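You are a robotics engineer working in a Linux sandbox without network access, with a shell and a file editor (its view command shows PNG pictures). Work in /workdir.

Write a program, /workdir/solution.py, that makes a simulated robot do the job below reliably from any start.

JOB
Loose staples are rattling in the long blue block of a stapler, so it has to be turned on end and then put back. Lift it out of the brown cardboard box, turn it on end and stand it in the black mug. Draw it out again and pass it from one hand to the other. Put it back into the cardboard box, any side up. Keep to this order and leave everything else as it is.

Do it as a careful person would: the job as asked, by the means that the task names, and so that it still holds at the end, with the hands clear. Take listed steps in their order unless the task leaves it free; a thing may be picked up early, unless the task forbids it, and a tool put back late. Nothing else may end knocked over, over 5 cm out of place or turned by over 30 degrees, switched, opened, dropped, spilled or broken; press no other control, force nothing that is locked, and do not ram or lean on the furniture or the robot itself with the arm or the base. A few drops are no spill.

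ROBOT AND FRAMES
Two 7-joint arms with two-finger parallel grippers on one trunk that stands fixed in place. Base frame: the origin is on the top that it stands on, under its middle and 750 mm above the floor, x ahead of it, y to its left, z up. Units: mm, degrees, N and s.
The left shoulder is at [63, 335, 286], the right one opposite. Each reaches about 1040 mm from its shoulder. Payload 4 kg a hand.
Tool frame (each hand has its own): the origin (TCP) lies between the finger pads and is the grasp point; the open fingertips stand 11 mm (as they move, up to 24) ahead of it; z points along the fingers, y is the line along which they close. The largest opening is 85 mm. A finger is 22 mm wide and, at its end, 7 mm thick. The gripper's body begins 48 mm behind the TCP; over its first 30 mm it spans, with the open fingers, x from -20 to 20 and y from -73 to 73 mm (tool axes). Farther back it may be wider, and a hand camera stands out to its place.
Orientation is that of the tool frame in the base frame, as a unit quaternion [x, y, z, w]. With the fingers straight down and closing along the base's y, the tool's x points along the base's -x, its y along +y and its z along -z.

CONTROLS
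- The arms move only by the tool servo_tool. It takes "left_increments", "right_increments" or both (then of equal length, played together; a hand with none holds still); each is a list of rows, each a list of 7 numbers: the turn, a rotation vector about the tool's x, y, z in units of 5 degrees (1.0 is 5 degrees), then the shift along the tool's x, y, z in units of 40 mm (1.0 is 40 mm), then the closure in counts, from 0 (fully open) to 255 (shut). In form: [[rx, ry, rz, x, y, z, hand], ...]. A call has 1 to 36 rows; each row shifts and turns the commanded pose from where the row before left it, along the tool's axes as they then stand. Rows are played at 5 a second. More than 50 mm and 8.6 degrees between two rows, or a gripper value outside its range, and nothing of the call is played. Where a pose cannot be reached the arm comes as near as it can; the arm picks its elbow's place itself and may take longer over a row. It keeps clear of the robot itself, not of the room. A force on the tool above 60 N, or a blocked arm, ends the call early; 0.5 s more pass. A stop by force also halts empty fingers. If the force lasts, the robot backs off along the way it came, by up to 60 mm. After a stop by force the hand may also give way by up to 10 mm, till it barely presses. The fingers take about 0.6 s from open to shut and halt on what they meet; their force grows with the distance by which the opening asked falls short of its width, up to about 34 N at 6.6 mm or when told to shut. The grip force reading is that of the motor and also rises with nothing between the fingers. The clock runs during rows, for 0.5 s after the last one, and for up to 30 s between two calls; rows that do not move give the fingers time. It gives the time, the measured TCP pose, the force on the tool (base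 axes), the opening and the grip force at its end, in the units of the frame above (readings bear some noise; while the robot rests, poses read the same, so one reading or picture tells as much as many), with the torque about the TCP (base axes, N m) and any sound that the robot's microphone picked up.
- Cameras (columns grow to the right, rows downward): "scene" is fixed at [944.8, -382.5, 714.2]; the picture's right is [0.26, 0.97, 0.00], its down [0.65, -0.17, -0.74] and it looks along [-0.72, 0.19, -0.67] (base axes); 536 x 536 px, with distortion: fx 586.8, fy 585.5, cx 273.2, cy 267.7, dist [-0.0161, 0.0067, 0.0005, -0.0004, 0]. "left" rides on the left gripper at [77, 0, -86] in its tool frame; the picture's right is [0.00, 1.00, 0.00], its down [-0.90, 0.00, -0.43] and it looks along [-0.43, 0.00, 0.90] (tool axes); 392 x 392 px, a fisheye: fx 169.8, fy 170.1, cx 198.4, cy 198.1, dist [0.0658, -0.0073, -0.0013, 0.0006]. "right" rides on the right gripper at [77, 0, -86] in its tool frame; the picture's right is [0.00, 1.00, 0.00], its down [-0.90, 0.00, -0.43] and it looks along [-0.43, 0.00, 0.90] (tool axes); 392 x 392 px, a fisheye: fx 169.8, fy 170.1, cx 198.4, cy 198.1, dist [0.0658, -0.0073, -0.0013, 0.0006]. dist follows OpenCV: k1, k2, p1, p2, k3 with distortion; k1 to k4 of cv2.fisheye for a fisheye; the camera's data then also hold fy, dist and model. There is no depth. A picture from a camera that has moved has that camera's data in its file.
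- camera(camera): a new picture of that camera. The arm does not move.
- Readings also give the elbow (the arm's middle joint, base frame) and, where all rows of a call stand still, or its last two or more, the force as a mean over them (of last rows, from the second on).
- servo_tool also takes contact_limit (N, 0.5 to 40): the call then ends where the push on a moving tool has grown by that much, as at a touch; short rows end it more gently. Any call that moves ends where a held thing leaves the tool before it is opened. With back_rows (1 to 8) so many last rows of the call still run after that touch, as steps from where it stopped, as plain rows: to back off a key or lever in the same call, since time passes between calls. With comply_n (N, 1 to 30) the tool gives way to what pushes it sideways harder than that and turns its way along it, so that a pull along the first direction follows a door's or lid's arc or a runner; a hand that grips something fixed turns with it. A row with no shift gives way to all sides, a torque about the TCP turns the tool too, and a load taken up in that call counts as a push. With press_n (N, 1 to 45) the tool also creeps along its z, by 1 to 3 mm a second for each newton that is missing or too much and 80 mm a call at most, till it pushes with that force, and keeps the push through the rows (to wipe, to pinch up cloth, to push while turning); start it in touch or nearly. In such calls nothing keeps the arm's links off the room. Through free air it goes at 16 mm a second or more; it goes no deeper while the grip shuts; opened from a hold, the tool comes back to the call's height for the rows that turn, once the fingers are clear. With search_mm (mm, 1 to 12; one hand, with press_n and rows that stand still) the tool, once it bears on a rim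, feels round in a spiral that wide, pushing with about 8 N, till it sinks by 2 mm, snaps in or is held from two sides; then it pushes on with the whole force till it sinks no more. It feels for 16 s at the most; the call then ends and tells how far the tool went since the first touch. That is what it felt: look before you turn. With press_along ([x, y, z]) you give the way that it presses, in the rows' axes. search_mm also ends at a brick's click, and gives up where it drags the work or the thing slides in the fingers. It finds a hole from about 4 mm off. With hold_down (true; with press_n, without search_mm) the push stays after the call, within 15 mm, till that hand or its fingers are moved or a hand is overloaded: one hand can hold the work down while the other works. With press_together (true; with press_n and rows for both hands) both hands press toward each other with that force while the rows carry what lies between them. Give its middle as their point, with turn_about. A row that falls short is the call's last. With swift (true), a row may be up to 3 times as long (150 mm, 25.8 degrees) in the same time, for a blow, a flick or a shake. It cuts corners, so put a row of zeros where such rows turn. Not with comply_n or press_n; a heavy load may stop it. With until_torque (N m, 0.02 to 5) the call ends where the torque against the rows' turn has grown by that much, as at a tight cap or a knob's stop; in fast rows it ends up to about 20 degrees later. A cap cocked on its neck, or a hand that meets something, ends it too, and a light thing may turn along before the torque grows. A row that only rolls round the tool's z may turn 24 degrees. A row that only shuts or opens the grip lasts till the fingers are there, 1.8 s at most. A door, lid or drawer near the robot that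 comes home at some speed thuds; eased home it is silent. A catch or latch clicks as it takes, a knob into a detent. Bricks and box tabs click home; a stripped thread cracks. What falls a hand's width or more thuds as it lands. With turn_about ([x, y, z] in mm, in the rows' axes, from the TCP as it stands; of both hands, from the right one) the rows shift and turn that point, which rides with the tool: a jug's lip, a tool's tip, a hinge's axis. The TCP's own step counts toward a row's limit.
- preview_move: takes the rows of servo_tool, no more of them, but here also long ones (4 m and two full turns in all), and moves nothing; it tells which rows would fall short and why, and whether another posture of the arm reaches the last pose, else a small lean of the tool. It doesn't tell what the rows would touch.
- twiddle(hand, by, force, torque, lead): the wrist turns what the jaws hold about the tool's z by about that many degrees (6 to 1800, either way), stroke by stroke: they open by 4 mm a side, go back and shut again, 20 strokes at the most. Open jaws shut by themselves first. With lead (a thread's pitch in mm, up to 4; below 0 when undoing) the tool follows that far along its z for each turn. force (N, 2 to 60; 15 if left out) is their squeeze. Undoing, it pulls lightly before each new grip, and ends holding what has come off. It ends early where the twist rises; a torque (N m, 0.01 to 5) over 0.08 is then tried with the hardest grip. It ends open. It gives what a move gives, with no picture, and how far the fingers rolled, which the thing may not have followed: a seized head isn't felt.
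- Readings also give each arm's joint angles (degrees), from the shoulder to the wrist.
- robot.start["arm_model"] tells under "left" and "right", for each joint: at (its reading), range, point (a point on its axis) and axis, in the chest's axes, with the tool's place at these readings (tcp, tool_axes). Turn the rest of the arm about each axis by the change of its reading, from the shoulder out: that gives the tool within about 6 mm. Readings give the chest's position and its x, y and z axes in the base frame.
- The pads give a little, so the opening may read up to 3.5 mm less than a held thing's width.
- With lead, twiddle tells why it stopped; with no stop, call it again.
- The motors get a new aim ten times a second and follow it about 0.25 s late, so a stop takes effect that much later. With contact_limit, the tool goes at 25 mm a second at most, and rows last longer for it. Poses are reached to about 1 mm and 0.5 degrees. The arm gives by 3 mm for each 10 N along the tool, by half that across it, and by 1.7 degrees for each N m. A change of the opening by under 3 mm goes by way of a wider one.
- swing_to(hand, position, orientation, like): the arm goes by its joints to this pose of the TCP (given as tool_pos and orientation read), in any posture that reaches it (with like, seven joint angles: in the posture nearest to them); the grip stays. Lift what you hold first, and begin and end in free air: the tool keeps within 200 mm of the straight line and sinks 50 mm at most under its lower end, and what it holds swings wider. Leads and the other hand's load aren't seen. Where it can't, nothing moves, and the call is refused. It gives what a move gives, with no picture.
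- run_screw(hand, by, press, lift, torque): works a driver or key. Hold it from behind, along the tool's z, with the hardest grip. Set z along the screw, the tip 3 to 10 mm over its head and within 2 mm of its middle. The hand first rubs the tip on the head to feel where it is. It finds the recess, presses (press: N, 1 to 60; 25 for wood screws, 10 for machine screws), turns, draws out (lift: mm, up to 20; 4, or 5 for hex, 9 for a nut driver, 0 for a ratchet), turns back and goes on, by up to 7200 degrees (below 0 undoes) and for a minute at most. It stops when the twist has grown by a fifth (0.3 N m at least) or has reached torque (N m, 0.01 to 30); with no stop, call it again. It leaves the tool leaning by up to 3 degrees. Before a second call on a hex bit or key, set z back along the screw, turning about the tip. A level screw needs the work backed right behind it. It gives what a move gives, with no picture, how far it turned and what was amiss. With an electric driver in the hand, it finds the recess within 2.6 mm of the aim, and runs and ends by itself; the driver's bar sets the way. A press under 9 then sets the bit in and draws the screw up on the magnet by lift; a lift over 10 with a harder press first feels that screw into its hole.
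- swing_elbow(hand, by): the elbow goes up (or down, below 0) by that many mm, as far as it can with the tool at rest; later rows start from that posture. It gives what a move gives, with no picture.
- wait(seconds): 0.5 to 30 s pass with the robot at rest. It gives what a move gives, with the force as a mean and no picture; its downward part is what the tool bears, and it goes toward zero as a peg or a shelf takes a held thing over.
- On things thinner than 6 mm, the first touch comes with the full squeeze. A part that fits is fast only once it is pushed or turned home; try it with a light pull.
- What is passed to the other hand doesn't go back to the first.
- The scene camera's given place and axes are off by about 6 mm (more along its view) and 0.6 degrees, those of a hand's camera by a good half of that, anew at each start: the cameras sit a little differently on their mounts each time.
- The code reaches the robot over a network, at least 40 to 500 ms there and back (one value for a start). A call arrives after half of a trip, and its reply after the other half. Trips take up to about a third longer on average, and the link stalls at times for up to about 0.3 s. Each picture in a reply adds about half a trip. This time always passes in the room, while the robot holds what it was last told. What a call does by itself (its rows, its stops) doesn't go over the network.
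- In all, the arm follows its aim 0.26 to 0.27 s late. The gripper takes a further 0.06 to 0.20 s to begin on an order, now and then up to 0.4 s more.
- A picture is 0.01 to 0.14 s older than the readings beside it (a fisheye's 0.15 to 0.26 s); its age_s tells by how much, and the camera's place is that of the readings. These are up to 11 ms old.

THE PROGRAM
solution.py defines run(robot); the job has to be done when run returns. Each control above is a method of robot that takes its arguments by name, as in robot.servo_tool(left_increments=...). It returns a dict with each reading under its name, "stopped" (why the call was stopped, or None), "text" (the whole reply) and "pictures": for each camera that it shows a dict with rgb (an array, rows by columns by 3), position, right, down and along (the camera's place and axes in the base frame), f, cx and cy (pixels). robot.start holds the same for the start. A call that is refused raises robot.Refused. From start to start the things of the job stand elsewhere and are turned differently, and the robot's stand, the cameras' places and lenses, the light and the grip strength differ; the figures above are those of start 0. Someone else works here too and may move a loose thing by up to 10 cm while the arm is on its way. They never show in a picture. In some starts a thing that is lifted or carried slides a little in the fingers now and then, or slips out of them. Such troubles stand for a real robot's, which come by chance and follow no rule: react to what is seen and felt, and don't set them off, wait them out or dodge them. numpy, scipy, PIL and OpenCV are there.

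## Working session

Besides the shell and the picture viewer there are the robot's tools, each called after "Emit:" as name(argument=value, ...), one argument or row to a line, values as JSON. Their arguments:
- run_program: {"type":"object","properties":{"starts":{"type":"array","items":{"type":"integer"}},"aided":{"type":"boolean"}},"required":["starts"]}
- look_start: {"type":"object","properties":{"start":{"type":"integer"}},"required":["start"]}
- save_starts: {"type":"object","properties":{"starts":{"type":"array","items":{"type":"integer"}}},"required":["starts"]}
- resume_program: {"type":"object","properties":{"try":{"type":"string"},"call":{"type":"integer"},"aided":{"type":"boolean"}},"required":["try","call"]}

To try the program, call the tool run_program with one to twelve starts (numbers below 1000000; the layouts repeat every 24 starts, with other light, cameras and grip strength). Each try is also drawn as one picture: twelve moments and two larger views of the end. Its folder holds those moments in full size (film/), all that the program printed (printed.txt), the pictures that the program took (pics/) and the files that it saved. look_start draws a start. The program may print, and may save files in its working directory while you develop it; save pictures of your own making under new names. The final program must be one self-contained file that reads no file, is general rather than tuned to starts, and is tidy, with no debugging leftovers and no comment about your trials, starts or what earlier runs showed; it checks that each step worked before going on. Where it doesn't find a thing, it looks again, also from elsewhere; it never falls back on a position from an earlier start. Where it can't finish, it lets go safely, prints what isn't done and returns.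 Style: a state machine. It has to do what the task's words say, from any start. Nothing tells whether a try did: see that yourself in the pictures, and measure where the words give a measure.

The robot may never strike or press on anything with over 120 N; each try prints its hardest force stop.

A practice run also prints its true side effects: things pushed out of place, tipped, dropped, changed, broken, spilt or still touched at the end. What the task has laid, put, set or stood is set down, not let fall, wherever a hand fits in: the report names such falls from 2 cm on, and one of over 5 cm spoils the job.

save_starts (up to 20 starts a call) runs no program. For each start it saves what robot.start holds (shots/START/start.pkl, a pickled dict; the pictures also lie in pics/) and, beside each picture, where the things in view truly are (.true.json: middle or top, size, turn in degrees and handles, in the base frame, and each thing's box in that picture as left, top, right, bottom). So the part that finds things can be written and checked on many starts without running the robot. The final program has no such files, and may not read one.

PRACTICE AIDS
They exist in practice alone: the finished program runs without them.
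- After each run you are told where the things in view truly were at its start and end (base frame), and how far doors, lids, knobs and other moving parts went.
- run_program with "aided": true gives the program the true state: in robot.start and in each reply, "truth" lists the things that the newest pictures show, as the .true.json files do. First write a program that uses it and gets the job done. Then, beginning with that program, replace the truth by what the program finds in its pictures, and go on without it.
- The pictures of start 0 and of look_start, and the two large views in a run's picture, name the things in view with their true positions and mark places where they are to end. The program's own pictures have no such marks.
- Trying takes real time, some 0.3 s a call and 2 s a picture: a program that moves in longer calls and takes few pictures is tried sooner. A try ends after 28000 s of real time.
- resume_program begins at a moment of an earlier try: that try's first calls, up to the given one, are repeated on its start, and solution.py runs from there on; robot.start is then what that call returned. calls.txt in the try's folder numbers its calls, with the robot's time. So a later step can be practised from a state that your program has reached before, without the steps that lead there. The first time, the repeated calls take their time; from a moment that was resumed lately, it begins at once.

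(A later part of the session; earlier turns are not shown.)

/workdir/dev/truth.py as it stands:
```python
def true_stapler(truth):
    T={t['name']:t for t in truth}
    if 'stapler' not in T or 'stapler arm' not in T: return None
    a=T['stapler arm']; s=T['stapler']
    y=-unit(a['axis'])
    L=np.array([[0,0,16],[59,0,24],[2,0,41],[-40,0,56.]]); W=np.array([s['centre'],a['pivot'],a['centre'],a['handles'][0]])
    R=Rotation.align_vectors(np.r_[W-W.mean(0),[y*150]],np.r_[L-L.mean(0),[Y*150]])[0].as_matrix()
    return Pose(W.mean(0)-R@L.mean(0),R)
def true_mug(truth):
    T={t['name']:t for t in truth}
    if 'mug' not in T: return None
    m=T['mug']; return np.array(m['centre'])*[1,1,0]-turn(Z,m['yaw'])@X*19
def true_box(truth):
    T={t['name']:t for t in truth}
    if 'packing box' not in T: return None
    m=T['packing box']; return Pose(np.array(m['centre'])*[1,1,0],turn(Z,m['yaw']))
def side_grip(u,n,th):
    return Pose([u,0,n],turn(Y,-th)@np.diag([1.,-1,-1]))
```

Emit:
run_program(
  starts=[37,38,39,40,41,42,43,44,45,46,47,48],
  aided=true,
)

```text
start 37: the program ran to its end; ended at 171 s after 74 calls; force stops 0; side effects: none; picture: runs/024_start37/film.png
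truly, at the start (base frame, mm): stapler middle [460.0, -30.0, 20.0], turned 90.0 degrees; mug middle [602.0, -246.0, 48.0], turned -178.0 degrees; packing box middle [460.0, -30.0, 25.0], turned 90.0 degrees; wooden stick middle [388.0, 221.0, 70.0], turned 158.0 degrees; rubber stamp middle [270.0, 70.0, 39.0], turned 100.0 degrees; fruit bread pack middle [369.0, 227.0, 30.0], turned -135.0 degrees; stapler arm middle [460.0, -28.0, 45.0], turned to -0.0 degrees (shut 0.0, open 9.0); index card middle [310.0, -180.0, 1.0], turned 178.0 degrees; wafer pack middle [448.0, 280.0, 20.0], turned 155.0 degrees; ink pad middle [250.0, -40.0, 8.0], turned 90.0 degrees; wooden bowl middle [440.0, 298.0, 31.0], turned 90.0 degrees; cake pack middle [361.0, 347.0, 31.0], turned 150.0 degrees; cracker pack middle [522.0, 295.0, 27.0], turned 165.0 degrees
truly, at the end (base frame, mm): stapler middle [460.0, -27.0, 20.0], turned 90.0 degrees; mug middle [602.0, -246.0, 48.0], turned -178.0 degrees; packing box middle [461.0, -30.0, 25.0], turned 90.0 degrees; plain sheet middle [537.0, 367.0, 58.0]; drink sachet middle [459.0, 386.0, 48.0], turned 89.0 degrees; drink sachet middle [461.0, 386.0, 31.0], turned 92.0 degrees; drink sachet middle [462.0, 388.0, 23.0], turned 89.0 degrees; cracker pack middle [522.0, 295.0, 27.0], turned 165.0 degrees; drink sachet middle [463.0, 386.0, 14.0], turned 86.0 degrees; wooden stick middle [388.0, 221.0, 70.0], turned 158.0 degrees; wooden bowl middle [440.0, 298.0, 31.0], turned 90.0 degrees; wafer pack middle [448.0, 280.0, 20.0], turned 155.0 degrees; cake pack middle [361.0, 347.0, 31.0], turned 150.0 degrees; fruit bread pack middle [369.0, 227.0, 30.0], turned -135.0 degrees; tub lid middle [220.0, 418.0, 74.0], turned 83.0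 degrees; pressed-flat bag blank middle [426.0, 608.0, 15.0]
truly, parts that move: stapler arm turns from 0 (shut) to 9 (open) degrees: -0 at the start, -0 to 0.2 on the way, -0 at the end
SUM 74 calls 171 s {'ez': 506, 'S': 3.2} (22, 'survey/find_box')

start 38: the program ran to its end; ended at 163 s after 75 calls; force stops 0; side effects: none; picture: runs/024_start38/film.png
truly, at the start (base frame, mm): stapler middle [510.0, -30.0, 20.0], turned 90.0 degrees; mug middle [518.0, -382.0, 48.0], turned -10.0 degrees; packing box middle [510.0, -30.0, 25.0], turned 90.0 degrees; stapler arm middle [510.0, -28.0, 45.0], turned to -0.0 degrees (shut 0.0, open 9.0); wooden stick middle [438.0, 221.0, 70.0], turned 158.0 degrees; rubber stamp middle [320.0, 70.0, 39.0], turned 100.0 degrees; fruit bread pack middle [419.0, 227.0, 30.0], turned -135.0 degrees; ink pad middle [300.0, -40.0, 8.0], turned 90.0 degrees; wafer pack middle [498.0, 280.0, 20.0], turned 155.0 degrees; wooden bowl middle [490.0, 298.0, 31.0], turned 90.0 degrees; index card middle [360.0, -180.0, 1.0], turned 178.0 degrees; cracker pack middle [572.0, 295.0, 27.0], turned 165.0 degrees
truly, at the end (base frame, mm): stapler middle [511.0, -28.0, 20.0], turned 90.0 degrees; mug middle [518.0, -382.0, 48.0], turned -10.0 degrees; packing box middle [511.0, -30.0, 25.0], turned 90.0 degrees; drink sachet middle [509.0, 386.0, 48.0], turned 89.0 degrees; plain sheet middle [587.0, 367.0, 58.0]; drink sachet middle [511.0, 386.0, 31.0], turned 92.0 degrees; wooden stick middle [438.0, 221.0, 70.0], turned 158.0 degrees; drink sachet middle [512.0, 388.0, 23.0], turned 89.0 degrees; cake pack middle [411.0, 347.0, 31.0], turned 150.0 degrees; drink sachet middle [513.0, 386.0, 14.0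], turned 86.0 degrees; wooden bowl middle [490.0, 298.0, 31.0], turned 90.0 degrees; cracker pack middle [572.0, 295.0, 27.0], turned 165.0 degrees; wafer pack middle [498.0, 280.0, 20.0], turned 155.0 degrees; fruit bread pack middle [419.0, 227.0, 30.0], turned -135.0 degrees; tub lid middle [270.0, 418.0, 74.0], turned 83.0 degrees; pressed-flat bag blank middle [578.0, 501.0, 4.0]
truly, parts that move: stapler arm turns from 0 (shut) to 9 (open) degrees: -0 at the start, -0 to 0.1 on the way, -0 at the end
SUM 75 calls 163 s {'ez': 545, 'S': 5.1} (21, 'survey/find_mug')

start 39: the program ran to its end; ended at 165 s after 78 calls; force stops 0; side effects: none; picture: runs/024_start39/film.png
truly, at the start (base frame, mm): stapler middle [460.0, -30.0, 20.0], turned 90.0 degrees; mug middle [505.0, -356.0, 48.0], turned 12.0 degrees; packing box middle [460.0, -30.0, 25.0], turned 90.0 degrees; stapler arm middle [460.0, -28.0, 45.0], turned to -0.0 degrees (shut 0.0, open 9.0); wooden stick middle [388.0, 221.0, 70.0], turned 158.0 degrees; fruit bread pack middle [369.0, 227.0, 30.0], turned -135.0 degrees; cracker pack middle [522.0, 295.0, 27.0], turned 165.0 degrees; index card middle [310.0, -180.0, 1.0], turned 178.0 degrees; rubber stamp middle [270.0, 70.0, 39.0], turned 100.0 degrees; wafer pack middle [448.0, 280.0, 20.0], turned 155.0 degrees; wooden bowl middle [440.0, 298.0, 31.0], turned 90.0 degrees; ink pad middle [250.0, -40.0, 8.0], turned 90.0 degrees; plain sheet middle [537.0, 367.0, 58.0]
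truly, at the end (base frame, mm): stapler middle [459.0, -29.0, 20.0], turned 90.0 degrees; mug middle [505.0, -356.0, 48.0], turned 12.0 degrees; packing box middle [460.0, -30.0, 25.0], turned 90.0 degrees; plain sheet middle [537.0, 367.0, 58.0]; drink sachet middle [459.0, 386.0, 48.0], turned 89.0 degrees; drink sachet middle [461.0, 386.0, 31.0], turned 92.0 degrees; cracker pack middle [522.0, 295.0, 27.0], turned 165.0 degrees; drink sachet middle [462.0, 388.0, 23.0], turned 89.0 degrees; wooden stick middle [388.0, 221.0, 70.0], turned 158.0 degrees; drink sachet middle [463.0, 386.0, 14.0], turned 86.0 degrees; wooden bowl middle [440.0, 298.0, 31.0], turned 90.0 degrees; wafer pack middle [448.0, 280.0, 20.0], turned 155.0 degrees; cake pack middle [361.0, 347.0, 31.0], turned 150.0 degrees; fruit bread pack middle [369.0, 227.0, 30.0], turned -135.0 degrees; printed sheet middle [524.0, 548.0, 3.0]; tub lid middle [220.0, 418.0, 74.0], turned 83.0 degrees
truly, parts that move: stapler arm turns from 0 (shut) to 9 (open) degrees: -0 at the start, -0 to 0.7 on the way, -0 at the end
SUM 78 calls 165 s {'ez': 546, 'S': 5.7} (19, 'survey/find_mug')

start 40: the program ran to its end; ended at 177 s after 76 calls; force stops 0; side effects: none; picture: runs/024_start40/film.png
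truly, at the start (base frame, mm): stapler middle [460.0, -30.0, 20.0], turned 90.0 degrees; mug middle [357.0, -360.0, 48.0], turned 93.0 degrees; packing box middle [460.0, -30.0, 25.0], turned 90.0 degrees; stapler arm middle [460.0, -29.0, 45.0], turned to -0.0 degrees (shut 0.0, open 9.0); wooden stick middle [388.0, 221.0, 70.0], turned 158.0 degrees; fruit bread pack middle [369.0, 227.0, 30.0], turned -135.0 degrees; cracker pack middle [522.0, 295.0, 27.0], turned 165.0 degrees; rubber stamp middle [270.0, 70.0, 39.0], turned 100.0 degrees; wafer pack middle [448.0, 280.0, 20.0], turned 155.0 degrees; wooden bowl middle [440.0, 298.0, 31.0], turned 90.0 degrees; ink pad middle [250.0, -40.0, 8.0], turned 90.0 degrees; plain sheet middle [537.0, 367.0, 58.0]; index card middle [310.0, -180.0, 1.0], turned 178.0 degrees
truly, at the end (base frame, mm): stapler middle [459.0, -29.0, 20.0], turned 90.0 degrees; mug middle [357.0, -360.0, 48.0], turned 93.0 degrees; packing box middle [460.0, -30.0, 25.0], turned 90.0 degrees; plain sheet middle [537.0, 367.0, 58.0]; drink sachet middle [459.0, 386.0, 48.0], turned 89.0 degrees; drink sachet middle [461.0, 386.0, 31.0], turned 92.0 degrees; cracker pack middle [522.0, 295.0, 27.0], turned 165.0 degrees; drink sachet middle [462.0, 388.0, 23.0], turned 89.0 degrees; wooden stick middle [388.0, 221.0, 70.0], turned 158.0 degrees; drink sachet middle [463.0, 386.0, 14.0], turned 86.0 degrees; wooden bowl middle [440.0, 298.0, 31.0], turned 90.0 degrees; wafer pack middle [448.0, 280.0, 20.0], turned 155.0 degrees; cake pack middle [361.0, 347.0, 31.0], turned 150.0 degrees; fruit bread pack middle [369.0, 227.0, 30.0], turned -135.0 degrees; tub lid middle [220.0, 418.0, 74.0], turned 83.0 degrees; pressed-flat bag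 blank middle [426.0, 608.0, 15.0]
truly, parts that move: stapler arm turns from 0 (shut) to 9 (open) degrees: -0 at the start, -0 to -0 on the way, -0 at the end
SUM 76 calls 177 s {'ez': 577, 'S': 3.6} (17, 'survey/find_mug')

start 41: the program ran to its end; ended at 193 s after 74 calls; force stops 0; side effects: none; picture: runs/024_start41/film.png
truly, at the start (base frame, mm): stapler middle [460.0, -30.0, 20.0], turned 90.0 degrees; mug middle [443.0, -351.0, 48.0], turned -26.0 degrees; packing box middle [460.0, -30.0, 25.0], turned 90.0 degrees; wooden stick middle [388.0, 221.0, 70.0], turned 158.0 degrees; stapler arm middle [460.0, -28.0, 45.0], turned to -0.0 degrees (shut 0.0, open 9.0); rubber stamp middle [270.0, 70.0, 39.0], turned 100.0 degrees; fruit bread pack middle [369.0, 227.0, 30.0], turned -135.0 degrees; index card middle [310.0, -180.0, 1.0], turned 178.0 degrees; ink pad middle [250.0, -40.0, 8.0], turned 90.0 degrees; wafer pack middle [448.0, 280.0, 20.0], turned 155.0 degrees; wooden bowl middle [440.0, 298.0, 31.0], turned 90.0 degrees; cake pack middle [361.0, 347.0, 31.0], turned 150.0 degrees; cracker pack middle [522.0, 295.0, 27.0], turned 165.0 degrees; drink sachet middle [459.0, 386.0, 48.0], turned 89.0 degrees; plain sheet middle [537.0, 367.0, 58.0]; drink sachet middle [461.0, 386.0, 31.0], turned 92.0 degrees
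truly, at the end (base frame, mm): stapler middle [459.0, -31.0, 20.0], turned 90.0 degrees; mug middle [443.0, -351.0, 48.0], turned -25.0 degrees; packing box middle [459.0, -32.0, 25.0], turned 90.0 degrees; plain sheet middle [537.0, 367.0, 58.0]; drink sachet middle [459.0, 386.0, 48.0], turned 89.0 degrees; drink sachet middle [461.0, 386.0, 31.0], turned 92.0 degrees; drink sachet middle [462.0, 388.0, 23.0], turned 89.0 degrees; cracker pack middle [522.0, 295.0, 27.0], turned 165.0 degrees; drink sachet middle [463.0, 386.0, 14.0], turned 86.0 degrees; wooden stick middle [388.0, 221.0, 70.0], turned 158.0 degrees; wooden bowl middle [440.0, 298.0, 31.0], turned 90.0 degrees; wafer pack middle [448.0, 280.0, 20.0], turned 155.0 degrees; cake pack middle [361.0, 347.0, 31.0], turned 150.0 degrees; fruit bread pack middle [369.0, 227.0, 30.0], turned -135.0 degrees; tub lid middle [220.0, 418.0, 74.0], turned 83.0 degrees; pressed-flat bag blank middle [426.0, 608.0, 15.0]
truly, parts that move: stapler arm turns from 0 (shut) to 9 (open) degrees: -0 at the start, -0 to 0.1 on the way, -0 at the end
SUM 74 calls 192 s {'ez': 551, 'S': 5.3} (19, 'pick_up')

start 42: the program ran to its end; ended at 173 s after 75 calls; force stops 0; side effects: none; picture: runs/024_start42/film.png
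truly, at the start (base frame, mm): stapler middle [510.0, -80.0, 20.0], turned 90.0 degrees; mug middle [547.0, -259.0, 48.0], turned -77.0 degrees; packing box middle [510.0, -80.0, 25.0], turned 90.0 degrees; wooden stick middle [438.0, 171.0, 70.0], turned 158.0 degrees; fruit bread pack middle [419.0, 177.0, 30.0], turned -135.0 degrees; stapler arm middle [510.0, -78.0, 45.0], turned to -0.0 degrees (shut 0.0, open 9.0); rubber stamp middle [320.0, 20.0, 39.0], turned 100.0 degrees; wafer pack middle [498.0, 230.0, 20.0], turned 155.0 degrees; wooden bowl middle [490.0, 248.0, 31.0], turned 90.0 degrees; cracker pack middle [572.0, 245.0, 27.0], turned 165.0 degrees; cake pack middle [411.0, 297.0, 31.0], turned 150.0 degrees; plain sheet middle [587.0, 317.0, 58.0]; drink sachet middle [509.0, 336.0, 48.0], turned 89.0 degrees; ink pad middle [300.0, -90.0, 8.0], turned 90.0 degrees; index card middle [360.0, -230.0, 1.0], turned 178.0 degrees; drink sachet middle [512.0, 338.0, 23.0], turned 89.0 degrees
truly, at the end (base frame, mm): stapler middle [509.0, -80.0, 20.0], turned 90.0 degrees; mug middle [547.0, -259.0, 48.0], turned -77.0 degrees; packing box middle [510.0, -80.0, 25.0], turned 90.0 degrees; drink sachet middle [509.0, 336.0, 48.0], turned 89.0 degrees; plain sheet middle [587.0, 317.0, 58.0]; drink sachet middle [511.0, 336.0, 31.0], turned 92.0 degrees; drink sachet middle [512.0, 338.0, 23.0], turned 89.0 degrees; drink sachet middle [513.0, 336.0, 14.0], turned 86.0 degrees; cake pack middle [411.0, 297.0, 31.0], turned 150.0 degrees; wooden stick middle [438.0, 171.0, 70.0], turned 158.0 degrees; wooden bowl middle [490.0, 248.0, 31.0], turned 90.0 degrees; cracker pack middle [572.0, 245.0, 27.0], turned 165.0 degrees; wafer pack middle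 [498.0, 230.0, 20.0], turned 155.0 degrees; tub lid middle [270.0, 368.0, 74.0], turned 83.0 degrees; pressed-flat bag blank middle [578.0, 451.0, 4.0]; printed sheet middle [574.0, 498.0, 3.0]
truly, parts that move: stapler arm turns from 0 (shut) to 9 (open) degrees: -0 at the start, -0 to -0 on the way, -0 at the end
SUM 75 calls 173 s {'ez': 530, 'S': 5.1} (25, 'survey/find_mug')

start 43: the program ran to its end; ended at 191 s after 93 calls; force stops 0; side effects: none; picture: runs/024_start43/film.png
truly, at the start (base frame, mm): stapler middle [460.0, -30.0, 20.0], turned 90.0 degrees; mug middle [591.0, -340.0, 48.0], turned -101.0 degrees; packing box middle [460.0, -30.0, 25.0], turned 90.0 degrees; stapler arm middle [460.0, -28.0, 45.0], turned to -0.0 degrees (shut 0.0, open 9.0); wooden stick middle [388.0, 221.0, 70.0], turned 158.0 degrees; cracker pack middle [522.0, 295.0, 27.0], turned 165.0 degrees; fruit bread pack middle [369.0, 227.0, 30.0], turned -135.0 degrees; wafer pack middle [448.0, 280.0, 20.0], turned 155.0 degrees; wooden bowl middle [440.0, 298.0, 31.0], turned 90.0 degrees; index card middle [310.0, -180.0, 1.0], turned 178.0 degrees; plain sheet middle [537.0, 367.0, 58.0]; rubber stamp middle [270.0, 70.0, 39.0], turned 100.0 degrees; drink sachet middle [459.0, 386.0, 48.0], turned 89.0 degrees; drink sachet middle [461.0, 386.0, 31.0], turned 92.0 degrees; cake pack middle [361.0, 347.0, 31.0], turned 150.0 degrees; ink pad middle [250.0, -40.0, 8.0], turned 90.0 degrees
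truly, at the end (base frame, mm): stapler middle [460.0, -31.0, 20.0], turned 89.0 degrees; mug middle [591.0, -340.0, 48.0], turned -101.0 degrees; packing box middle [459.0, -32.0, 25.0], turned 89.0 degrees; plain sheet middle [537.0, 367.0, 58.0]; drink sachet middle [459.0, 386.0, 48.0], turned 89.0 degrees; drink sachet middle [461.0, 386.0, 31.0], turned 92.0 degrees; drink sachet middle [462.0, 388.0, 23.0], turned 89.0 degrees; cracker pack middle [522.0, 295.0, 27.0], turned 165.0 degrees; drink sachet middle [463.0, 386.0, 14.0], turned 86.0 degrees; wooden stick middle [388.0, 221.0, 70.0], turned 158.0 degrees; wooden bowl middle [440.0, 298.0, 31.0], turned 90.0 degrees; wafer pack middle [448.0, 280.0, 20.0], turned 155.0 degrees; cake pack middle [361.0, 347.0, 31.0], turned 150.0 degrees; fruit bread pack middle [369.0, 227.0, 30.0], turned -135.0 degrees; tub lid middle [220.0, 418.0, 74.0], turned 83.0 degrees; pressed-flat bag blank middle [426.0, 608.0, 15.0]
truly, parts that move: stapler arm turns from 0 (shut) to 9 (open) degrees: -0 at the start, -0 to 3.4 on the way, -0 at the end
The stapler slid by 18 mm in the fingers; gripping it anew.
SUM 93 calls 191 s {'ez': 512, 'S': 4.9} (23, 'survey/find_box')

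start 44: the program ran to its end; ended at 165 s after 76 calls; force stops 0; side effects: none; picture: runs/024_start44/film.png
truly, at the start (base frame, mm): stapler middle [560.0, -30.0, 20.0], turned 90.0 degrees; mug middle [693.0, -275.0, 48.0], turned -32.0 degrees; packing box middle [560.0, -30.0, 25.0], turned 90.0 degrees; wooden stick middle [488.0, 221.0, 70.0], turned 158.0 degrees; rubber stamp middle [370.0, 70.0, 39.0], turned 100.0 degrees; index card middle [410.0, -180.0, 1.0], turned 178.0 degrees; fruit bread pack middle [469.0, 227.0, 30.0], turned -135.0 degrees; ink pad middle [350.0, -40.0, 8.0], turned 90.0 degrees; stapler arm middle [560.0, -28.0, 45.0], turned to -0.0 degrees (shut 0.0, open 9.0); tub lid middle [320.0, 418.0, 74.0], turned 83.0 degrees; cake pack middle [461.0, 347.0, 31.0], turned 150.0 degrees; wafer pack middle [548.0, 280.0, 20.0], turned 155.0 degrees; wooden bowl middle [540.0, 298.0, 31.0], turned 90.0 degrees
truly, at the end (base frame, mm): stapler middle [559.0, -29.0, 20.0], turned 90.0 degrees; mug middle [693.0, -275.0, 48.0], turned -32.0 degrees; packing box middle [559.0, -30.0, 25.0], turned 90.0 degrees; drink sachet middle [559.0, 386.0, 48.0], turned 89.0 degrees; wooden stick middle [488.0, 221.0, 70.0], turned 158.0 degrees; cake pack middle [461.0, 347.0, 31.0], turned 150.0 degrees; plain sheet middle [637.0, 367.0, 58.0]; drink sachet middle [561.0, 386.0, 31.0], turned 92.0 degrees; drink sachet middle [562.0, 388.0, 23.0], turned 89.0 degrees; tub lid middle [320.0, 418.0, 74.0], turned 83.0 degrees; wooden bowl middle [540.0, 298.0, 31.0], turned 90.0 degrees; drink sachet middle [563.0, 386.0, 14.0], turned 86.0 degrees; wafer pack middle [548.0, 280.0, 20.0], turned 155.0 degrees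; fruit bread pack middle [469.0, 227.0, 30.0], turned -135.0 degrees; cracker pack middle [622.0, 295.0, 27.0], turned 165.0 degrees; ice cream tub middle [320.0, 418.0, 38.0], turned 83.0 degrees
truly, parts that move: stapler arm turns from 0 (shut) to 9 (open) degrees: -0 at the start, -0 to 0.1 on the way, -0 at the end
SUM 76 calls 165 s {'ez': 483, 'S': 5.1} (27, 'survey/find_box')

start 45: the program ran to its end; ended at 161 s after 76 calls; force stops 0; side effects: none; picture: runs/024_start45/film.png
truly, at the start (base frame, mm): stapler middle [460.0, -30.0, 20.0], turned 90.0 degrees; mug middle [450.0, -360.0, 48.0], turned -121.0 degrees; packing box middle [460.0, -30.0, 25.0], turned 90.0 degrees; stapler arm middle [460.0, -28.0, 45.0], turned to -0.0 degrees (shut 0.0, open 9.0); wooden stick middle [388.0, 221.0, 70.0], turned 158.0 degrees; fruit bread pack middle [369.0, 227.0, 30.0], turned -135.0 degrees; rubber stamp middle [270.0, 70.0, 39.0], turned 100.0 degrees; wafer pack middle [448.0, 280.0, 20.0], turned 155.0 degrees; cracker pack middle [522.0, 295.0, 27.0], turned 165.0 degrees; wooden bowl middle [440.0, 298.0, 31.0], turned 90.0 degrees; ink pad middle [250.0, -40.0, 8.0], turned 90.0 degrees; index card middle [310.0, -180.0, 1.0], turned 178.0 degrees; plain sheet middle [537.0, 367.0, 58.0]
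truly, at the end (base frame, mm): stapler middle [460.0, -28.0, 20.0], turned 90.0 degrees; mug middle [450.0, -360.0, 48.0], turned -121.0 degrees; packing box middle [460.0, -30.0, 25.0], turned 90.0 degrees; plain sheet middle [537.0, 367.0, 58.0]; drink sachet middle [459.0, 386.0, 48.0], turned 89.0 degrees; drink sachet middle [461.0, 386.0, 31.0], turned 92.0 degrees; drink sachet middle [462.0, 388.0, 23.0], turned 89.0 degrees; cracker pack middle [522.0, 295.0, 27.0], turned 165.0 degrees; wooden stick middle [388.0, 221.0, 70.0], turned 158.0 degrees; drink sachet middle [463.0, 386.0, 14.0], turned 86.0 degrees; wooden bowl middle [440.0, 298.0, 31.0], turned 90.0 degrees; wafer pack middle [448.0, 280.0, 20.0], turned 155.0 degrees; cake pack middle [361.0, 347.0, 31.0], turned 150.0 degrees; fruit bread pack middle [369.0, 227.0, 30.0], turned -135.0 degrees; pressed-flat bag blank middle [528.0, 501.0, 4.0]; printed sheet middle [524.0, 548.0, 3.0]
truly, parts that move: stapler arm turns from 0 (shut) to 9 (open) degrees: -0 at the start, -0 to -0 on the way, -0 at the end
SUM 76 calls 161 s {'ez': 501, 'S': 4.2} (18, 'survey/find_mug')

start 46: the program ran to its end; ended at 169 s after 76 calls; force stops 0; side effects: none; picture: runs/024_start46/film.png
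truly, at the start (base frame, mm): stapler middle [510.0, -80.0, 20.0], turned 90.0 degrees; mug middle [498.0, -416.0, 48.0], turned 73.0 degrees; packing box middle [510.0, -80.0, 25.0], turned 90.0 degrees; stapler arm middle [510.0, -78.0, 45.0], turned to -0.0 degrees (shut 0.0, open 9.0); wooden stick middle [438.0, 171.0, 70.0], turned 158.0 degrees; fruit bread pack middle [419.0, 177.0, 30.0], turned -135.0 degrees; rubber stamp middle [320.0, 20.0, 39.0], turned 100.0 degrees; wafer pack middle [498.0, 230.0, 20.0], turned 155.0 degrees; cracker pack middle [572.0, 245.0, 27.0], turned 165.0 degrees; wooden bowl middle [490.0, 248.0, 31.0], turned 90.0 degrees; ink pad middle [300.0, -90.0, 8.0], turned 90.0 degrees; plain sheet middle [587.0, 317.0, 58.0]; drink sachet middle [509.0, 336.0, 48.0], turned 89.0 degrees; cake pack middle [411.0, 297.0, 31.0], turned 150.0 degrees; drink sachet middle [511.0, 336.0, 31.0], turned 92.0 degrees; index card middle [360.0, -230.0, 1.0], turned 178.0 degrees
truly, at the end (base frame, mm): stapler middle [509.0, -80.0, 20.0], turned 89.0 degrees; mug middle [498.0, -416.0, 48.0], turned 73.0 degrees; packing box middle [510.0, -79.0, 25.0], turned 90.0 degrees; drink sachet middle [509.0, 336.0, 48.0], turned 89.0 degrees; plain sheet middle [587.0, 317.0, 58.0]; drink sachet middle [511.0, 336.0, 31.0], turned 92.0 degrees; drink sachet middle [512.0, 338.0, 23.0], turned 89.0 degrees; drink sachet middle [513.0, 336.0, 14.0], turned 86.0 degrees; cake pack middle [411.0, 297.0, 31.0], turned 150.0 degrees; wooden stick middle [438.0, 171.0, 70.0], turned 158.0 degrees; wooden bowl middle [490.0, 248.0, 31.0], turned 90.0 degrees; cracker pack middle [572.0, 245.0, 27.0], turned 165.0 degrees; wafer pack middle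 [498.0, 230.0, 20.0], turned 155.0 degrees; tub lid middle [270.0, 368.0, 74.0], turned 83.0 degrees; pressed-flat bag blank middle [578.0, 451.0, 4.0]; printed sheet middle [574.0, 498.0, 3.0]
truly, parts that move: stapler arm turns from 0 (shut) to 9 (open) degrees: -0 at the start, -0 to -0 on the way, -0 at the end
SUM 76 calls 169 s {'ez': 549, 'S': 6.9} (19, 'survey/find_mug')

start 47: the program ran to its end; ended at 168 s after 84 calls; force stops 0; side effects: none; picture: runs/024_start47/film.png
truly, at the start (base frame, mm): stapler middle [510.0, -30.0, 20.0], turned 90.0 degrees; mug middle [370.0, -283.0, 48.0], turned -151.0 degrees; packing box middle [510.0, -30.0, 25.0], turned 90.0 degrees; wooden stick middle [438.0, 221.0, 70.0], turned 158.0 degrees; stapler arm middle [510.0, -29.0, 45.0], turned to -0.0 degrees (shut 0.0, open 9.0); index card middle [360.0, -180.0, 1.0], turned 178.0 degrees; rubber stamp middle [320.0, 70.0, 39.0], turned 100.0 degrees; fruit bread pack middle [419.0, 227.0, 30.0], turned -135.0 degrees; ink pad middle [300.0, -40.0, 8.0], turned 90.0 degrees; wafer pack middle [498.0, 280.0, 20.0], turned 155.0 degrees; wooden bowl middle [490.0, 298.0, 31.0], turned 90.0 degrees; cracker pack middle [572.0, 295.0, 27.0], turned 165.0 degrees; cake pack middle [411.0, 347.0, 31.0], turned 150.0 degrees
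truly, at the end (base frame, mm): stapler middle [510.0, -30.0, 20.0], turned 90.0 degrees; mug middle [370.0, -282.0, 48.0], turned -150.0 degrees; packing box middle [510.0, -30.0, 25.0], turned 90.0 degrees; drink sachet middle [509.0, 386.0, 48.0], turned 89.0 degrees; plain sheet middle [587.0, 367.0, 58.0]; drink sachet middle [511.0, 386.0, 31.0], turned 92.0 degrees; wooden stick middle [438.0, 221.0, 70.0], turned 158.0 degrees; drink sachet middle [512.0, 388.0, 23.0], turned 89.0 degrees; cake pack middle [411.0, 347.0, 31.0], turned 150.0 degrees; drink sachet middle [513.0, 386.0, 14.0], turned 86.0 degrees; cracker pack middle [572.0, 295.0, 27.0], turned 165.0 degrees; wooden bowl middle [490.0, 298.0, 31.0], turned 90.0 degrees; wafer pack middle [498.0, 280.0, 20.0], turned 155.0 degrees; fruit bread pack middle [419.0, 227.0, 30.0], turned -135.0 degrees; tub lid middle [270.0, 418.0, 74.0], turned 83.0 degrees; ice cream tub middle [270.0, 418.0, 38.0], turned 83.0 degrees
truly, parts that move: stapler arm turns from 0 (shut) to 9 (open) degrees: -0 at the start, -0 to -0 on the way, -0 at the end
SUM 84 calls 168 s {'ez': 560, 'S': 7.8} (22, 'survey/find_mug')

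start 48: the program ran to its end; ended at 166 s after 76 calls; force stops 0; side effects: none; picture: runs/024_start48/film.png
truly, at the start (base frame, mm): stapler middle [460.0, -80.0, 20.0], turned 90.0 degrees; mug middle [455.0, -413.0, 48.0], turned -146.0 degrees; packing box middle [460.0, -80.0, 25.0], turned 90.0 degrees; wooden stick middle [388.0, 171.0, 70.0], turned 158.0 degrees; stapler arm middle [460.0, -78.0, 45.0], turned to -0.0 degrees (shut 0.0, open 9.0); fruit bread pack middle [369.0, 177.0, 30.0], turned -135.0 degrees; index card middle [310.0, -230.0, 1.0], turned 178.0 degrees; rubber stamp middle [270.0, 20.0, 39.0], turned 100.0 degrees; wafer pack middle [448.0, 230.0, 20.0], turned 155.0 degrees; cracker pack middle [522.0, 245.0, 27.0], turned 165.0 degrees; wooden bowl middle [440.0, 248.0, 31.0], turned 90.0 degrees; ink pad middle [250.0, -90.0, 8.0], turned 90.0 degrees; plain sheet middle [537.0, 317.0, 58.0]; cake pack middle [361.0, 297.0, 31.0], turned 150.0 degrees; drink sachet middle [459.0, 336.0, 48.0], turned 89.0 degrees
truly, at the end (base frame, mm): stapler middle [460.0, -79.0, 20.0], turned 90.0 degrees; mug middle [455.0, -413.0, 48.0], turned -146.0 degrees; packing box middle [461.0, -80.0, 25.0], turned 90.0 degrees; plain sheet middle [537.0, 317.0, 58.0]; drink sachet middle [459.0, 336.0, 48.0], turned 89.0 degrees; drink sachet middle [461.0, 336.0, 31.0], turned 92.0 degrees; drink sachet middle [462.0, 338.0, 23.0], turned 89.0 degrees; drink sachet middle [463.0, 336.0, 14.0], turned 86.0 degrees; cracker pack middle [522.0, 245.0, 27.0], turned 165.0 degrees; cake pack middle [361.0, 297.0, 31.0], turned 150.0 degrees; wooden bowl middle [440.0, 248.0, 31.0], turned 90.0 degrees; wafer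 pack middle [448.0, 230.0, 20.0], turned 155.0 degrees; wooden stick middle [388.0, 171.0, 70.0], turned 158.0 degrees; fruit bread pack middle [369.0, 177.0, 30.0], turned -135.0 degrees; pressed-flat bag blank middle [426.0, 558.0, 15.0]; tub lid middle [220.0, 368.0, 74.0], turned 83.0 degrees
truly, parts that move: stapler arm turns from 0 (shut) to 9 (open) degrees: -0 at the start, -0 to 1 on the way, -0 at the end
SUM 76 calls 166 s {'ez': 561, 'S': 6.2} (19, 'pick_up')
```

```bash
cd /workdir && cat build.sh && ./build.sh final && wc -l solution.py && python3 -m py_compile solution.py && awk 'length>110' solution.py | head; sed -n 1,420p solution.py
```

```text
#!/bin/bash
cd /workdir
P="src/a_head.py src/b_geom.py src/b_shapes.py src/e_view.py src/f_fit.py src/c_arm.py src/d_hand.py src/g_job.py"
if [ "$1" = final ]; then cat $P > solution.py; else cat $P dev/truth.py $2 dev/rec.py > solution.py; fi
python3 -c "import ast;ast.parse(open('solution.py').read())" && wc -l solution.py
1275 solution.py
1275 solution.py
"""Stand the stapler on end in the mug, pass it to the other hand, put it back in its box.

Units are mm, degrees and N; places are in the base frame unless a name says otherwise.
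The stapler's own frame has its origin under the middle of its base, x toward the hinge
and z toward the blue cover.
"""
import collections
import contextlib
import enum
import itertools
import math
import typing

import cv2
import numpy as np
from scipy.spatial.transform import Rotation

X, Y, Z = np.eye(3)


# ------------------------------------------------------------------ geometry

def unit(v):
    v = np.asarray(v, float)
    return v / np.maximum(np.linalg.norm(v, axis=-1, keepdims=True), 1e-9)


def turn(axis, degrees):
    return Rotation.from_rotvec(np.radians(degrees) * np.asarray(axis, float)).as_matrix()


def turn_vector(matrix):
    return np.degrees(Rotation.from_matrix(matrix).as_rotvec())


def angle_between(a, b):
    return math.degrees(math.acos(np.clip(unit(a) @ unit(b), -1, 1)))


def turn_onto(a, b):
    """The least turn that takes direction a to direction b."""
    return turn(unit(np.cross(a, b)), angle_between(a, b))


def wrap(degrees):
    return (degrees + 180) % 360 - 180


class Pose:
    def __init__(self, p=(0, 0, 0), R=np.eye(3)):
        self.p, self.R = np.array(p, float), np.array(R, float)

    def __matmul__(self, other):
        return Pose(self(other.p), self.R @ other.R)

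    def __call__(self, points):
        return np.asarray(points, float) @ self.R.T + self.p

    @property
    def inverse(self):
        return Pose(-self.R.T @ self.p, self.R.T)

    def shifted(self, by):
        return Pose(self.p + by, self.R)

    def nudged(self, step):
        """Shifted by step[:3] and turned by step[3:], both along its own axes."""
        return self @ Pose(step[:3], turn(step[3:], 1))

    def offset_to(self, other):
        """The step for nudged() that leads to the other pose."""
        between = self.inverse @ other
        return np.r_[between.p, turn_vector(between.R)]

    def gap(self, other):
        step = self.offset_to(other)
        return np.linalg.norm(step[:3]), np.linalg.norm(step[3:])


DOWN = np.diag([-1.0, 1.0, -1.0])


def glide(start, goal, winding=0):
    """Poses along a straight line; the tool's lean and its heading change evenly."""
    leans = [turn_vector(turn_onto(-Z, pose.R[:, 2])) for pose in (start, goal)]
    level = [turn(lean, -1) @ pose.R @ DOWN for lean, pose in zip(leans, (start, goal))]
    heading = [math.degrees(math.atan2(m[1, 0], m[0, 0])) for m in level]
    swing = wrap(heading[1] - heading[0]) + 360 * winding
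    angle = abs(swing) + np.linalg.norm(leans[1] - leans[0])
    count = max(1, math.ceil(max(np.linalg.norm(goal.p - start.p) / 35, angle / 7.5)))
    t = np.arange(1, count + 1)[:, None] / count
    axes = turn(leans[0] + t * (leans[1] - leans[0]), 1) @ turn(Z * (heading[0] + t * swing), 1) @ DOWN
    return [Pose(p, R) for p, R in zip(start.p + t * (goal.p - start.p), axes)]


# ------------------------------------------------------------------ the things and their shapes

def cuboid(xs, ys, zs):
    return np.array([(x, y, z) for x in xs for y in ys for z in zs], float)


def circle(radius, height, count=36):
    return turn(Z * np.linspace(0, 360, count, endpoint=False)[:, None], 1) @ X * radius + Z * height


COVER_STATIONS = np.array([  # along the stapler, half width, lower edge, crown
    (-67.5, 7.4, 43.8, 56.7), (-65.8, 11.0, 46.1, 57.4), (-62.6, 14.8, 47.3, 57.9),
    (-54.9, 16.4, 47.6, 58.5), (-39.5, 17.4, 46.8, 59.4), (-18.5, 17.7, 45.2, 58.9),
    (2.5, 17.4, 43.7, 56.9), (23.5, 17.4, 41.5, 52.8), (44.5, 17.2, 37.9, 47.4),
    (59.9, 16.7, 34.8, 43.7), (67.6, 16.2, 33.0, 41.8), (70.8, 12.9, 31.7, 40.6),
    (72.5, 7.8, 30.4, 39.0)])


def cover_corners():
    section = [(1, 0), (1, 0.51), (0.9, 0.81), (0.54, 0.97)]
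    return np.array([(x, side * half * across, low + (crown - low) * up)
                     for x, half, low, crown in COVER_STATIONS for across, up in section for side in (1, -1)])


class Shape(typing.NamedTuple):
    corners: np.ndarray
    colour: str


BOX_HALF, BOX_HEIGHT, BOX_FLOOR, BOX_WALL = np.array([95.0, 62.5]), 50.0, 4.0, 3.0
MUG_RADIUS, MUG_HEIGHT, MUG_FLOOR = 39.0, 95.0, 7.0
STAPLER_HALF_LENGTH, STAPLER_HALF_WIDTH = 75.0, 19.0
CLUTTER_HEIGHT = 80.0
CRUISE_LOADED, CRUISE_EMPTY = 120.0, 175.0

BOX = Shape(cuboid((-BOX_HALF[0], BOX_HALF[0]), (-BOX_HALF[1], BOX_HALF[1]), (0, BOX_HEIGHT)), "brown")
RIM = Shape(circle(38.5, MUG_HEIGHT), "light")
COVER = Shape(cover_corners(), "blue")
BASE = Shape(np.vstack([cuboid((-75, 75), (-11, 11), (0, 8)), cuboid((-68, 68), (-19, 19), (0, 8))]), "dark")
STAPLER_MIDDLE = np.array([4.0, 0.0, 26.0])
COVER_AXIS = Pose([2.5, 0, 48], turn(Y, 7))
STAPLER = np.vstack([COVER.corners, BASE.corners])


def hand_blocks(opening):
    """The hand as blocks (ranges along the tool's x, y, z): fingers, palm, wrist, then the camera's."""
    inner = opening / 2
    fingers = [(xs, sorted(side * np.array(ys)), zs) for side in (1, -1) for xs, ys, zs in (
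        ((-11, 11), (inner, inner + 9), (-18, 24)),
        ((-14, 14), (inner, inner + 26), (-45, -15)),
        ((-20, 20), (inner, min(73, inner + 42)), (-95, -42)))]
    return np.array(fingers + [
        ((-25, 25), (-40, 40), (-95, -72)),
        ((-42, 42), (-42, 42), (-330, -95)),
        ((-60, -38), (-22, 22), (-127, -82)),
        ((38, 76), (-45, 45), (-185, -128)),
        ((40, 98), (-14, 14), (-125, -84))], float)


PALM_BLOCK, WRIST_BLOCK = 6, 7


def block_points(blocks, count=2):
    return np.vstack([cuboid(*np.linspace(*block.T, count).T) for block in blocks])


def block_distance(blocks, points):
    beyond = np.maximum(blocks[:, :, 0] - points[:, None], points[:, None] - blocks[:, :, 1])
    return np.linalg.norm(np.maximum(beyond, 0), axis=2).min()


def box_walls():
    (length, width), heights = BOX_HALF - BOX_WALL / 2, np.linspace(0, BOX_HEIGHT, 6)
    return np.vstack([cuboid(np.linspace(-length, length, 39), (-width, width), heights),
                      cuboid((-length, length), np.linspace(-width, width, 26), heights)])


BOX_WALLS = box_walls()
MUG_WALL = np.vstack([circle(MUG_RADIUS, height) for height in np.linspace(0, MUG_HEIGHT, 8)])


class Grip(typing.NamedTuple):
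    """A way to hold the stapler: the tool in its frame, the opening before, the width felt."""
    tool: Pose
    opening: float
    widths: tuple


def cover_grip(along, lean, facing, opening=58):
    """On the two sides of the cover. The camera faces, and the fingers lean to, hinge (1) or nose (-1)."""
    height = np.interp(along, COVER_STATIONS[:, 0], COVER_STATIONS[:, 2]) + 2
    axes = turn(Z, 90 - 90 * facing) @ turn(Y, -lean) @ turn(X, 180)
    return Grip(Pose([along, 0, height], axes), opening, (30, 37.2))


def end_grips(leans):
    """Near the nose, then near the hinge; the deeper and the wider open, the sooner."""
    return [cover_grip(-facing * out, lean, facing, opening)
            for opening in (58, 46) for facing in (1, -1) for outs in ((36, 39, 42), (47,))
            for lean in leans for out in outs]


def hinge_grip(along, lean, side, out, opening):
    """On top and base at the hinge, where a squeeze does not work it, for a stapler on its side."""
    axes = turn(X, -90 * side) @ turn(Y, lean) @ DOWN
    return Grip(Pose([along, out * side, 22], axes), opening, (36, 49))


TURNING_GRIPS = end_grips((22, 12, 40, 0, 55, -15, 75))
GIVING_GRIPS = end_grips((55, 40, 75, 25, 10, -10))
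MIDDLE_GRIPS = [cover_grip(STAPLER_MIDDLE[0] + facing * out, lean, facing, opening)
                for opening in (58, 46) for out, lean in ((6, 0), (12, -10), (22, -20), (28, -35), (32, -50))
                for facing in (1, -1)]
HINGE_GRIPS = [hinge_grip(along, lean, side, out, opening) for out, opening in ((8, 62), (14, 56), (22, 53))
               for along, lean in ((66, 30), (64, 15), (63, 0), (62, -20), (60, -40)) for side in (1, -1)]

# ------------------------------------------------------------------ seeing

LIKE = 0.55  # the likeness from which a thing counts as seen

# How far a guess may be off: shifts along, then turns about, three axes.
ON_TABLE, FROM_AFAR = (15, 15, 0, 0, 0, 8), (15, 15, 5, 0, 0, 8)
LYING_FLAT, PROPPED_UP = (10, 10, 1, 1, 1, 6), (6, 6, 1, 4, 4, 8)
ALONG_A_BAR, IN_THE_FINGERS = (12, 8, 8, 20, 8, 8), (8, 1, 8, 1, 12, 1)


class View:
    """One picture with its camera, and the colour maps that tell the things apart."""

    def __init__(self, picture, mount=Pose(), gains=(1, 1, 1), blinds=()):
        u, _, v = np.linalg.svd(np.transpose([picture["right"], picture["down"], picture["along"]]))
        self.pose = Pose(picture["position"], u @ v) @ mount
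        self.focal = np.array([picture["f"], picture.get("fy", picture["f"])])
        self.centre = np.array([picture["cx"], picture["cy"]])
        self.lens = np.r_[picture.get("dist", []), np.zeros(5)]
        self.fisheye = picture.get("model") == "fisheye"
        self.rgb = cv2.GaussianBlur(picture["rgb"].astype(np.float32), (0, 0), 0.6) * np.float32(gains)
        red, green, blue = cv2.split(self.rgb)
        self.maps = {
            "blue": np.clip(np.minimum(blue - green, 0.75 * (blue - red)) / (blue + 12) / 0.25, -0.2, 1),
            "brown": np.clip(np.minimum(red - green, 1.2 * (green - blue)) / (red + 12) / 0.2, -0.2, 1),
            "light": np.log(np.minimum(green, blue) + 12),
            "dark": -np.log(self.rgb.max(axis=2) + 12),
        }
        self.open = np.zeros(red.shape, np.uint8)
        self.open[5:-5, 5:-5] = 1
        if self.fisheye:
            rows, columns = np.indices(red.shape)
            self.open[np.hypot(columns - self.centre[0], rows - self.centre[1]) > 0.51 * len(red)] = 0
        for part in blinds:
            cv2.fillConvexPoly(self.open, cv2.convexHull(np.int32(self.project(part))), 0)

    def project(self, points, camera=None):
        camera = camera or self.pose
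        x, y, z = np.moveaxis((np.asarray(points) - camera.p) @ camera.R, -1, 0)
        k = self.lens
        if self.fisheye:
            r = np.hypot(x, y) + 1e-9
            t = np.arctan2(r, z)
            scale = t * (1 + k[0] * t ** 2 + k[1] * t ** 4 + k[2] * t ** 6 + k[3] * t ** 8) / r
            x, y = x * scale, y * scale
        else:
            depth = np.maximum(z, 0.5 * np.hypot(x, y) + 1e-6)
            x, y = x / depth, y / depth
            r2 = x * x + y * y
            scale = 1 + k[0] * r2 + k[1] * r2 ** 2 + k[4] * r2 ** 3
            x, y = (x * scale + 2 * k[2] * x * y + k[3] * (r2 + 2 * x * x),
                    y * scale + 2 * k[3] * x * y + k[2] * (r2 + 2 * y * y))
        return np.stack([x, y], -1) * self.focal + self.centre

    def shows(self, pixels):
        columns, rows = np.moveaxis(np.clip(pixels, 0, len(self.open) - 1).astype(int), -1, 0)
        return self.open[rows, columns] > 0

    @staticmethod
    def sample(image, pixels):
        return cv2.remap(image, np.float32(pixels), None, cv2.INTER_LINEAR, borderMode=cv2.BORDER_REPLICATE)

    def neutral_gains(self):
        """The gains for red, green and blue that make the table grey."""
        pixels = self.project(cuboid(np.arange(200, 700, 7), np.arange(-400, 400, 7), [0]))
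        colours = self.sample(self.rgb, pixels[None])[0][self.shows(pixels)]
        tint = np.median(np.vstack([colours, np.full(3, 100)]), axis=0)
        return np.clip(tint.mean() / tint, 0.8, 1.25)

    def edges(self, colour, pixels, normals, reach):
        """How far out along each normal the colour ends (pixels), and how plain that edge is."""
        offsets = np.arange(-2 * reach - 6, 2 * reach + 7) / 2
        lines = pixels[:, None] + offsets[:, None] * normals[:, None]
        value, rgb = self.sample(self.maps[colour], lines), self.sample(self.rgb, lines)
        drop = np.maximum(value[:, 1:-11], value[:, 4:-8]) - (value[:, 10:-2] + value[:, 12:]) / 2
        change = np.linalg.norm(rgb[:, 4:-8] - rgb[:, 8:-4], axis=2)
        change /= change.max(axis=1, keepdims=True) + 8
        score = np.clip(drop, 0, 0.8) * (0.3 + change) * (1 - 0.4 * (offsets[6:-6] / reach) ** 2)
        rows, best = np.arange(len(score)), np.clip(score.argmax(1), 1, score.shape[1] - 2)
        before, at, after = (score[rows, best + i] for i in (-1, 0, 1))
        fine = np.clip(0.5 * (after - before) / np.maximum(2 * at - before - after, 1e-6), -1, 1)
        return offsets[6:-6][best] + fine / 2, np.clip(drop[rows, best] / 0.4 - 0.3, 0, 1)


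def silhouette(corners, eye, spacing=4.0):
    """Points along the outline of a convex solid as seen from eye, and the outline's direction."""
    rays = unit(corners - eye)
    flat = rays @ turn_onto(Z, rays.mean(0))
    flat = flat[:, :2] / np.maximum(flat[:, 2:], 0.05)
    loop = corners[cv2.convexHull(np.float32(flat), returnPoints=False)[:, 0]]
    loop = np.vstack([loop, loop[:1]])
    seen = np.r_[0, np.cumsum(np.linalg.norm(np.diff(unit(loop - eye), axis=0), axis=1))]
    stride = spacing / np.linalg.norm(corners.mean(0) - eye)
    at = np.arange(0.5 * stride, seen[-1], stride)
    side = np.searchsorted(seen, at) - 1
    points = np.transpose([np.interp(at, seen, axis) for axis in loop.T])
    return points, unit(loop[side + 1] - loop[side])


class Camera:
    """A camera, with what has been learnt of its seat on the mount and of its colour cast."""

    MOUNT_DOUBT = np.array([3, 3, 5, 0.5, 0.5, 0.5])

    def __init__(self, link, name):
        self.link, self.name, self.mount, self.gains = link, name, None, None

    def view(self, blinds=()):
        picture = self.link.call("camera", camera=self.name)["pictures"][self.name]
        if self.gains is None:
            self.gains = View(picture, blinds=blinds).neutral_gains()
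        return View(picture, self.mount or Pose(), self.gains, blinds)

    def calibrate(self, views, guess):
        """Learn the seat from pictures of a known shape; gives their least likeness to it, and its pose."""
        pose, mount = fit(views, guess, mount_doubt=self.MOUNT_DOUBT)
        for view in views:
            view.pose = view.pose @ mount
        share = min(likeness([view], guess.shape, pose) for view in views)
        if share > LIKE:
            self.mount = mount
        return share, pose


class Guess(typing.NamedTuple):
    """Where a shape may be, and by how much it may be shifted and turned (along frame, else its own axes)."""
    shape: Shape
    pose: Pose
    doubt: tuple
    frame: Pose = None

    def varied(self, amounts):
        frame = self.frame or self.pose
        return frame.nudged(amounts * self.doubt) @ frame.inverse @ self.pose


def in_sight(points, eye, vessels):
    """Which points no wall hides. A vessel is its height and a test for points over its floor."""
    clear = np.ones(len(points), bool)
    for height, is_over in vessels:
        climb = np.clip((height + 4 - points[:, 2:]) / np.maximum(eye[2] - points[:, 2:], 1), 0, 1)
        inside = is_over(points + np.linspace(0, 1, 4)[:, None, None] * climb * (eye - points))
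        clear &= inside.all(0) | ~inside.any(0)
    return clear


def trace(view, camera, shape, pose, reach, vessels):
    """The visible outline: its points, their pixels and normals, the offsets and weights of edges."""
    points, along = silhouette(pose(shape.corners), camera.p)
    pixels = view.project(points, camera)
    normals = unit(view.project(points + 0.1 * along, camera) - pixels)[:, ::-1] * [1, -1]
    offsets, weights = view.edges(shape.colour, pixels, normals, reach)
    seen = view.shows(pixels) & in_sight(points, camera.p, vessels)
    return points[seen], pixels[seen], normals[seen], offsets[seen], weights[seen]


def support(views, shape, pose, vessels=()):
    """The share of the outline that the pictures bear out."""
    offsets, weights = np.hstack([trace(view, view.pose, shape, pose, 4, vessels)[3:] for view in views])
    borne = np.minimum(2 * weights, 1) / (1 + (offsets / 1.6) ** 4)
    return float(borne.sum() / max(len(borne), 15 * len(views)))


def blue_explained(view, stapler):
    """The share of the blue patches under the cover's outline that lies within it."""
    outline = view.project(silhouette(stapler(COVER.corners), view.pose.p)[0])
    within = cv2.dilate(cv2.fillPoly(np.zeros_like(view.open), [np.int32(outline.round())], 1), None) > 0
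    patches = cv2.connectedComponents(view.open * (view.maps["blue"] > 0.6))[1]
    touched = np.isin(patches, np.setdiff1d(patches[within], 0))
    return ((touched & within).sum() + 10) / (touched.sum() + 20)


def fit(views, guess, vessels=(), mount_doubt=np.zeros(6), reaches=(14, 9, 6, 4, 3)):
    """Lay the outlines onto the pictures' edges; gives the pose, and the camera's shift on its mount."""
    amounts = np.zeros(12)

    def unpack(amounts):
        return guess.varied(amounts[:6]), Pose().nudged(amounts[6:] * mount_doubt)

    def misses(amounts):
        pose, shift = unpack(amounts)
        return np.concatenate([((view.project(pose(own), view.pose @ shift) - edge) * normals).sum(1)
                               for view, own, edge, normals, _ in matches])

    free = np.nonzero(np.r_[guess.doubt, mount_doubt])[0]
    for reach in reaches:
        (pose, shift), matches = unpack(amounts), []
        for view in views:
            points, pixels, normals, offsets, weights = trace(
                view, view.pose @ shift, guess.shape, pose, reach, vessels)
            edge = pixels + normals * offsets[:, None]
            matches.append((view, pose.inverse(points), edge, normals, weights))
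        weights = np.concatenate([match[-1] for match in matches])
        miss = misses(amounts)
        slopes = np.transpose([misses(amounts + 0.01 * step) - miss for step in np.eye(len(amounts))[free]])
        slopes, change = slopes / 0.01, np.zeros(len(free))
        for _ in range(6):
            trust = weights / (1 + ((miss + slopes @ change) / (0.3 * reach)) ** 2) ** 2 / (0.5 * reach) ** 2
            change = -np.linalg.solve(slopes.T @ (slopes * trust[:, None]) + np.eye(len(free)),
                                      slopes.T @ (trust * miss) + amounts[free])
        amounts[free] += change
    return unpack(amounts)


def likely_places(view, shape, count):
    """Where the picture, laid out at the height of the shape's top, has the most edges along its outline."""
    cell, border, height = 3.0, 45, shape.corners[:, 2].max()
    ground = np.dstack(np.meshgrid(np.arange(100, 920, cell), np.arange(-700, 700, cell), [height]))
    pixels = view.project(ground)
```

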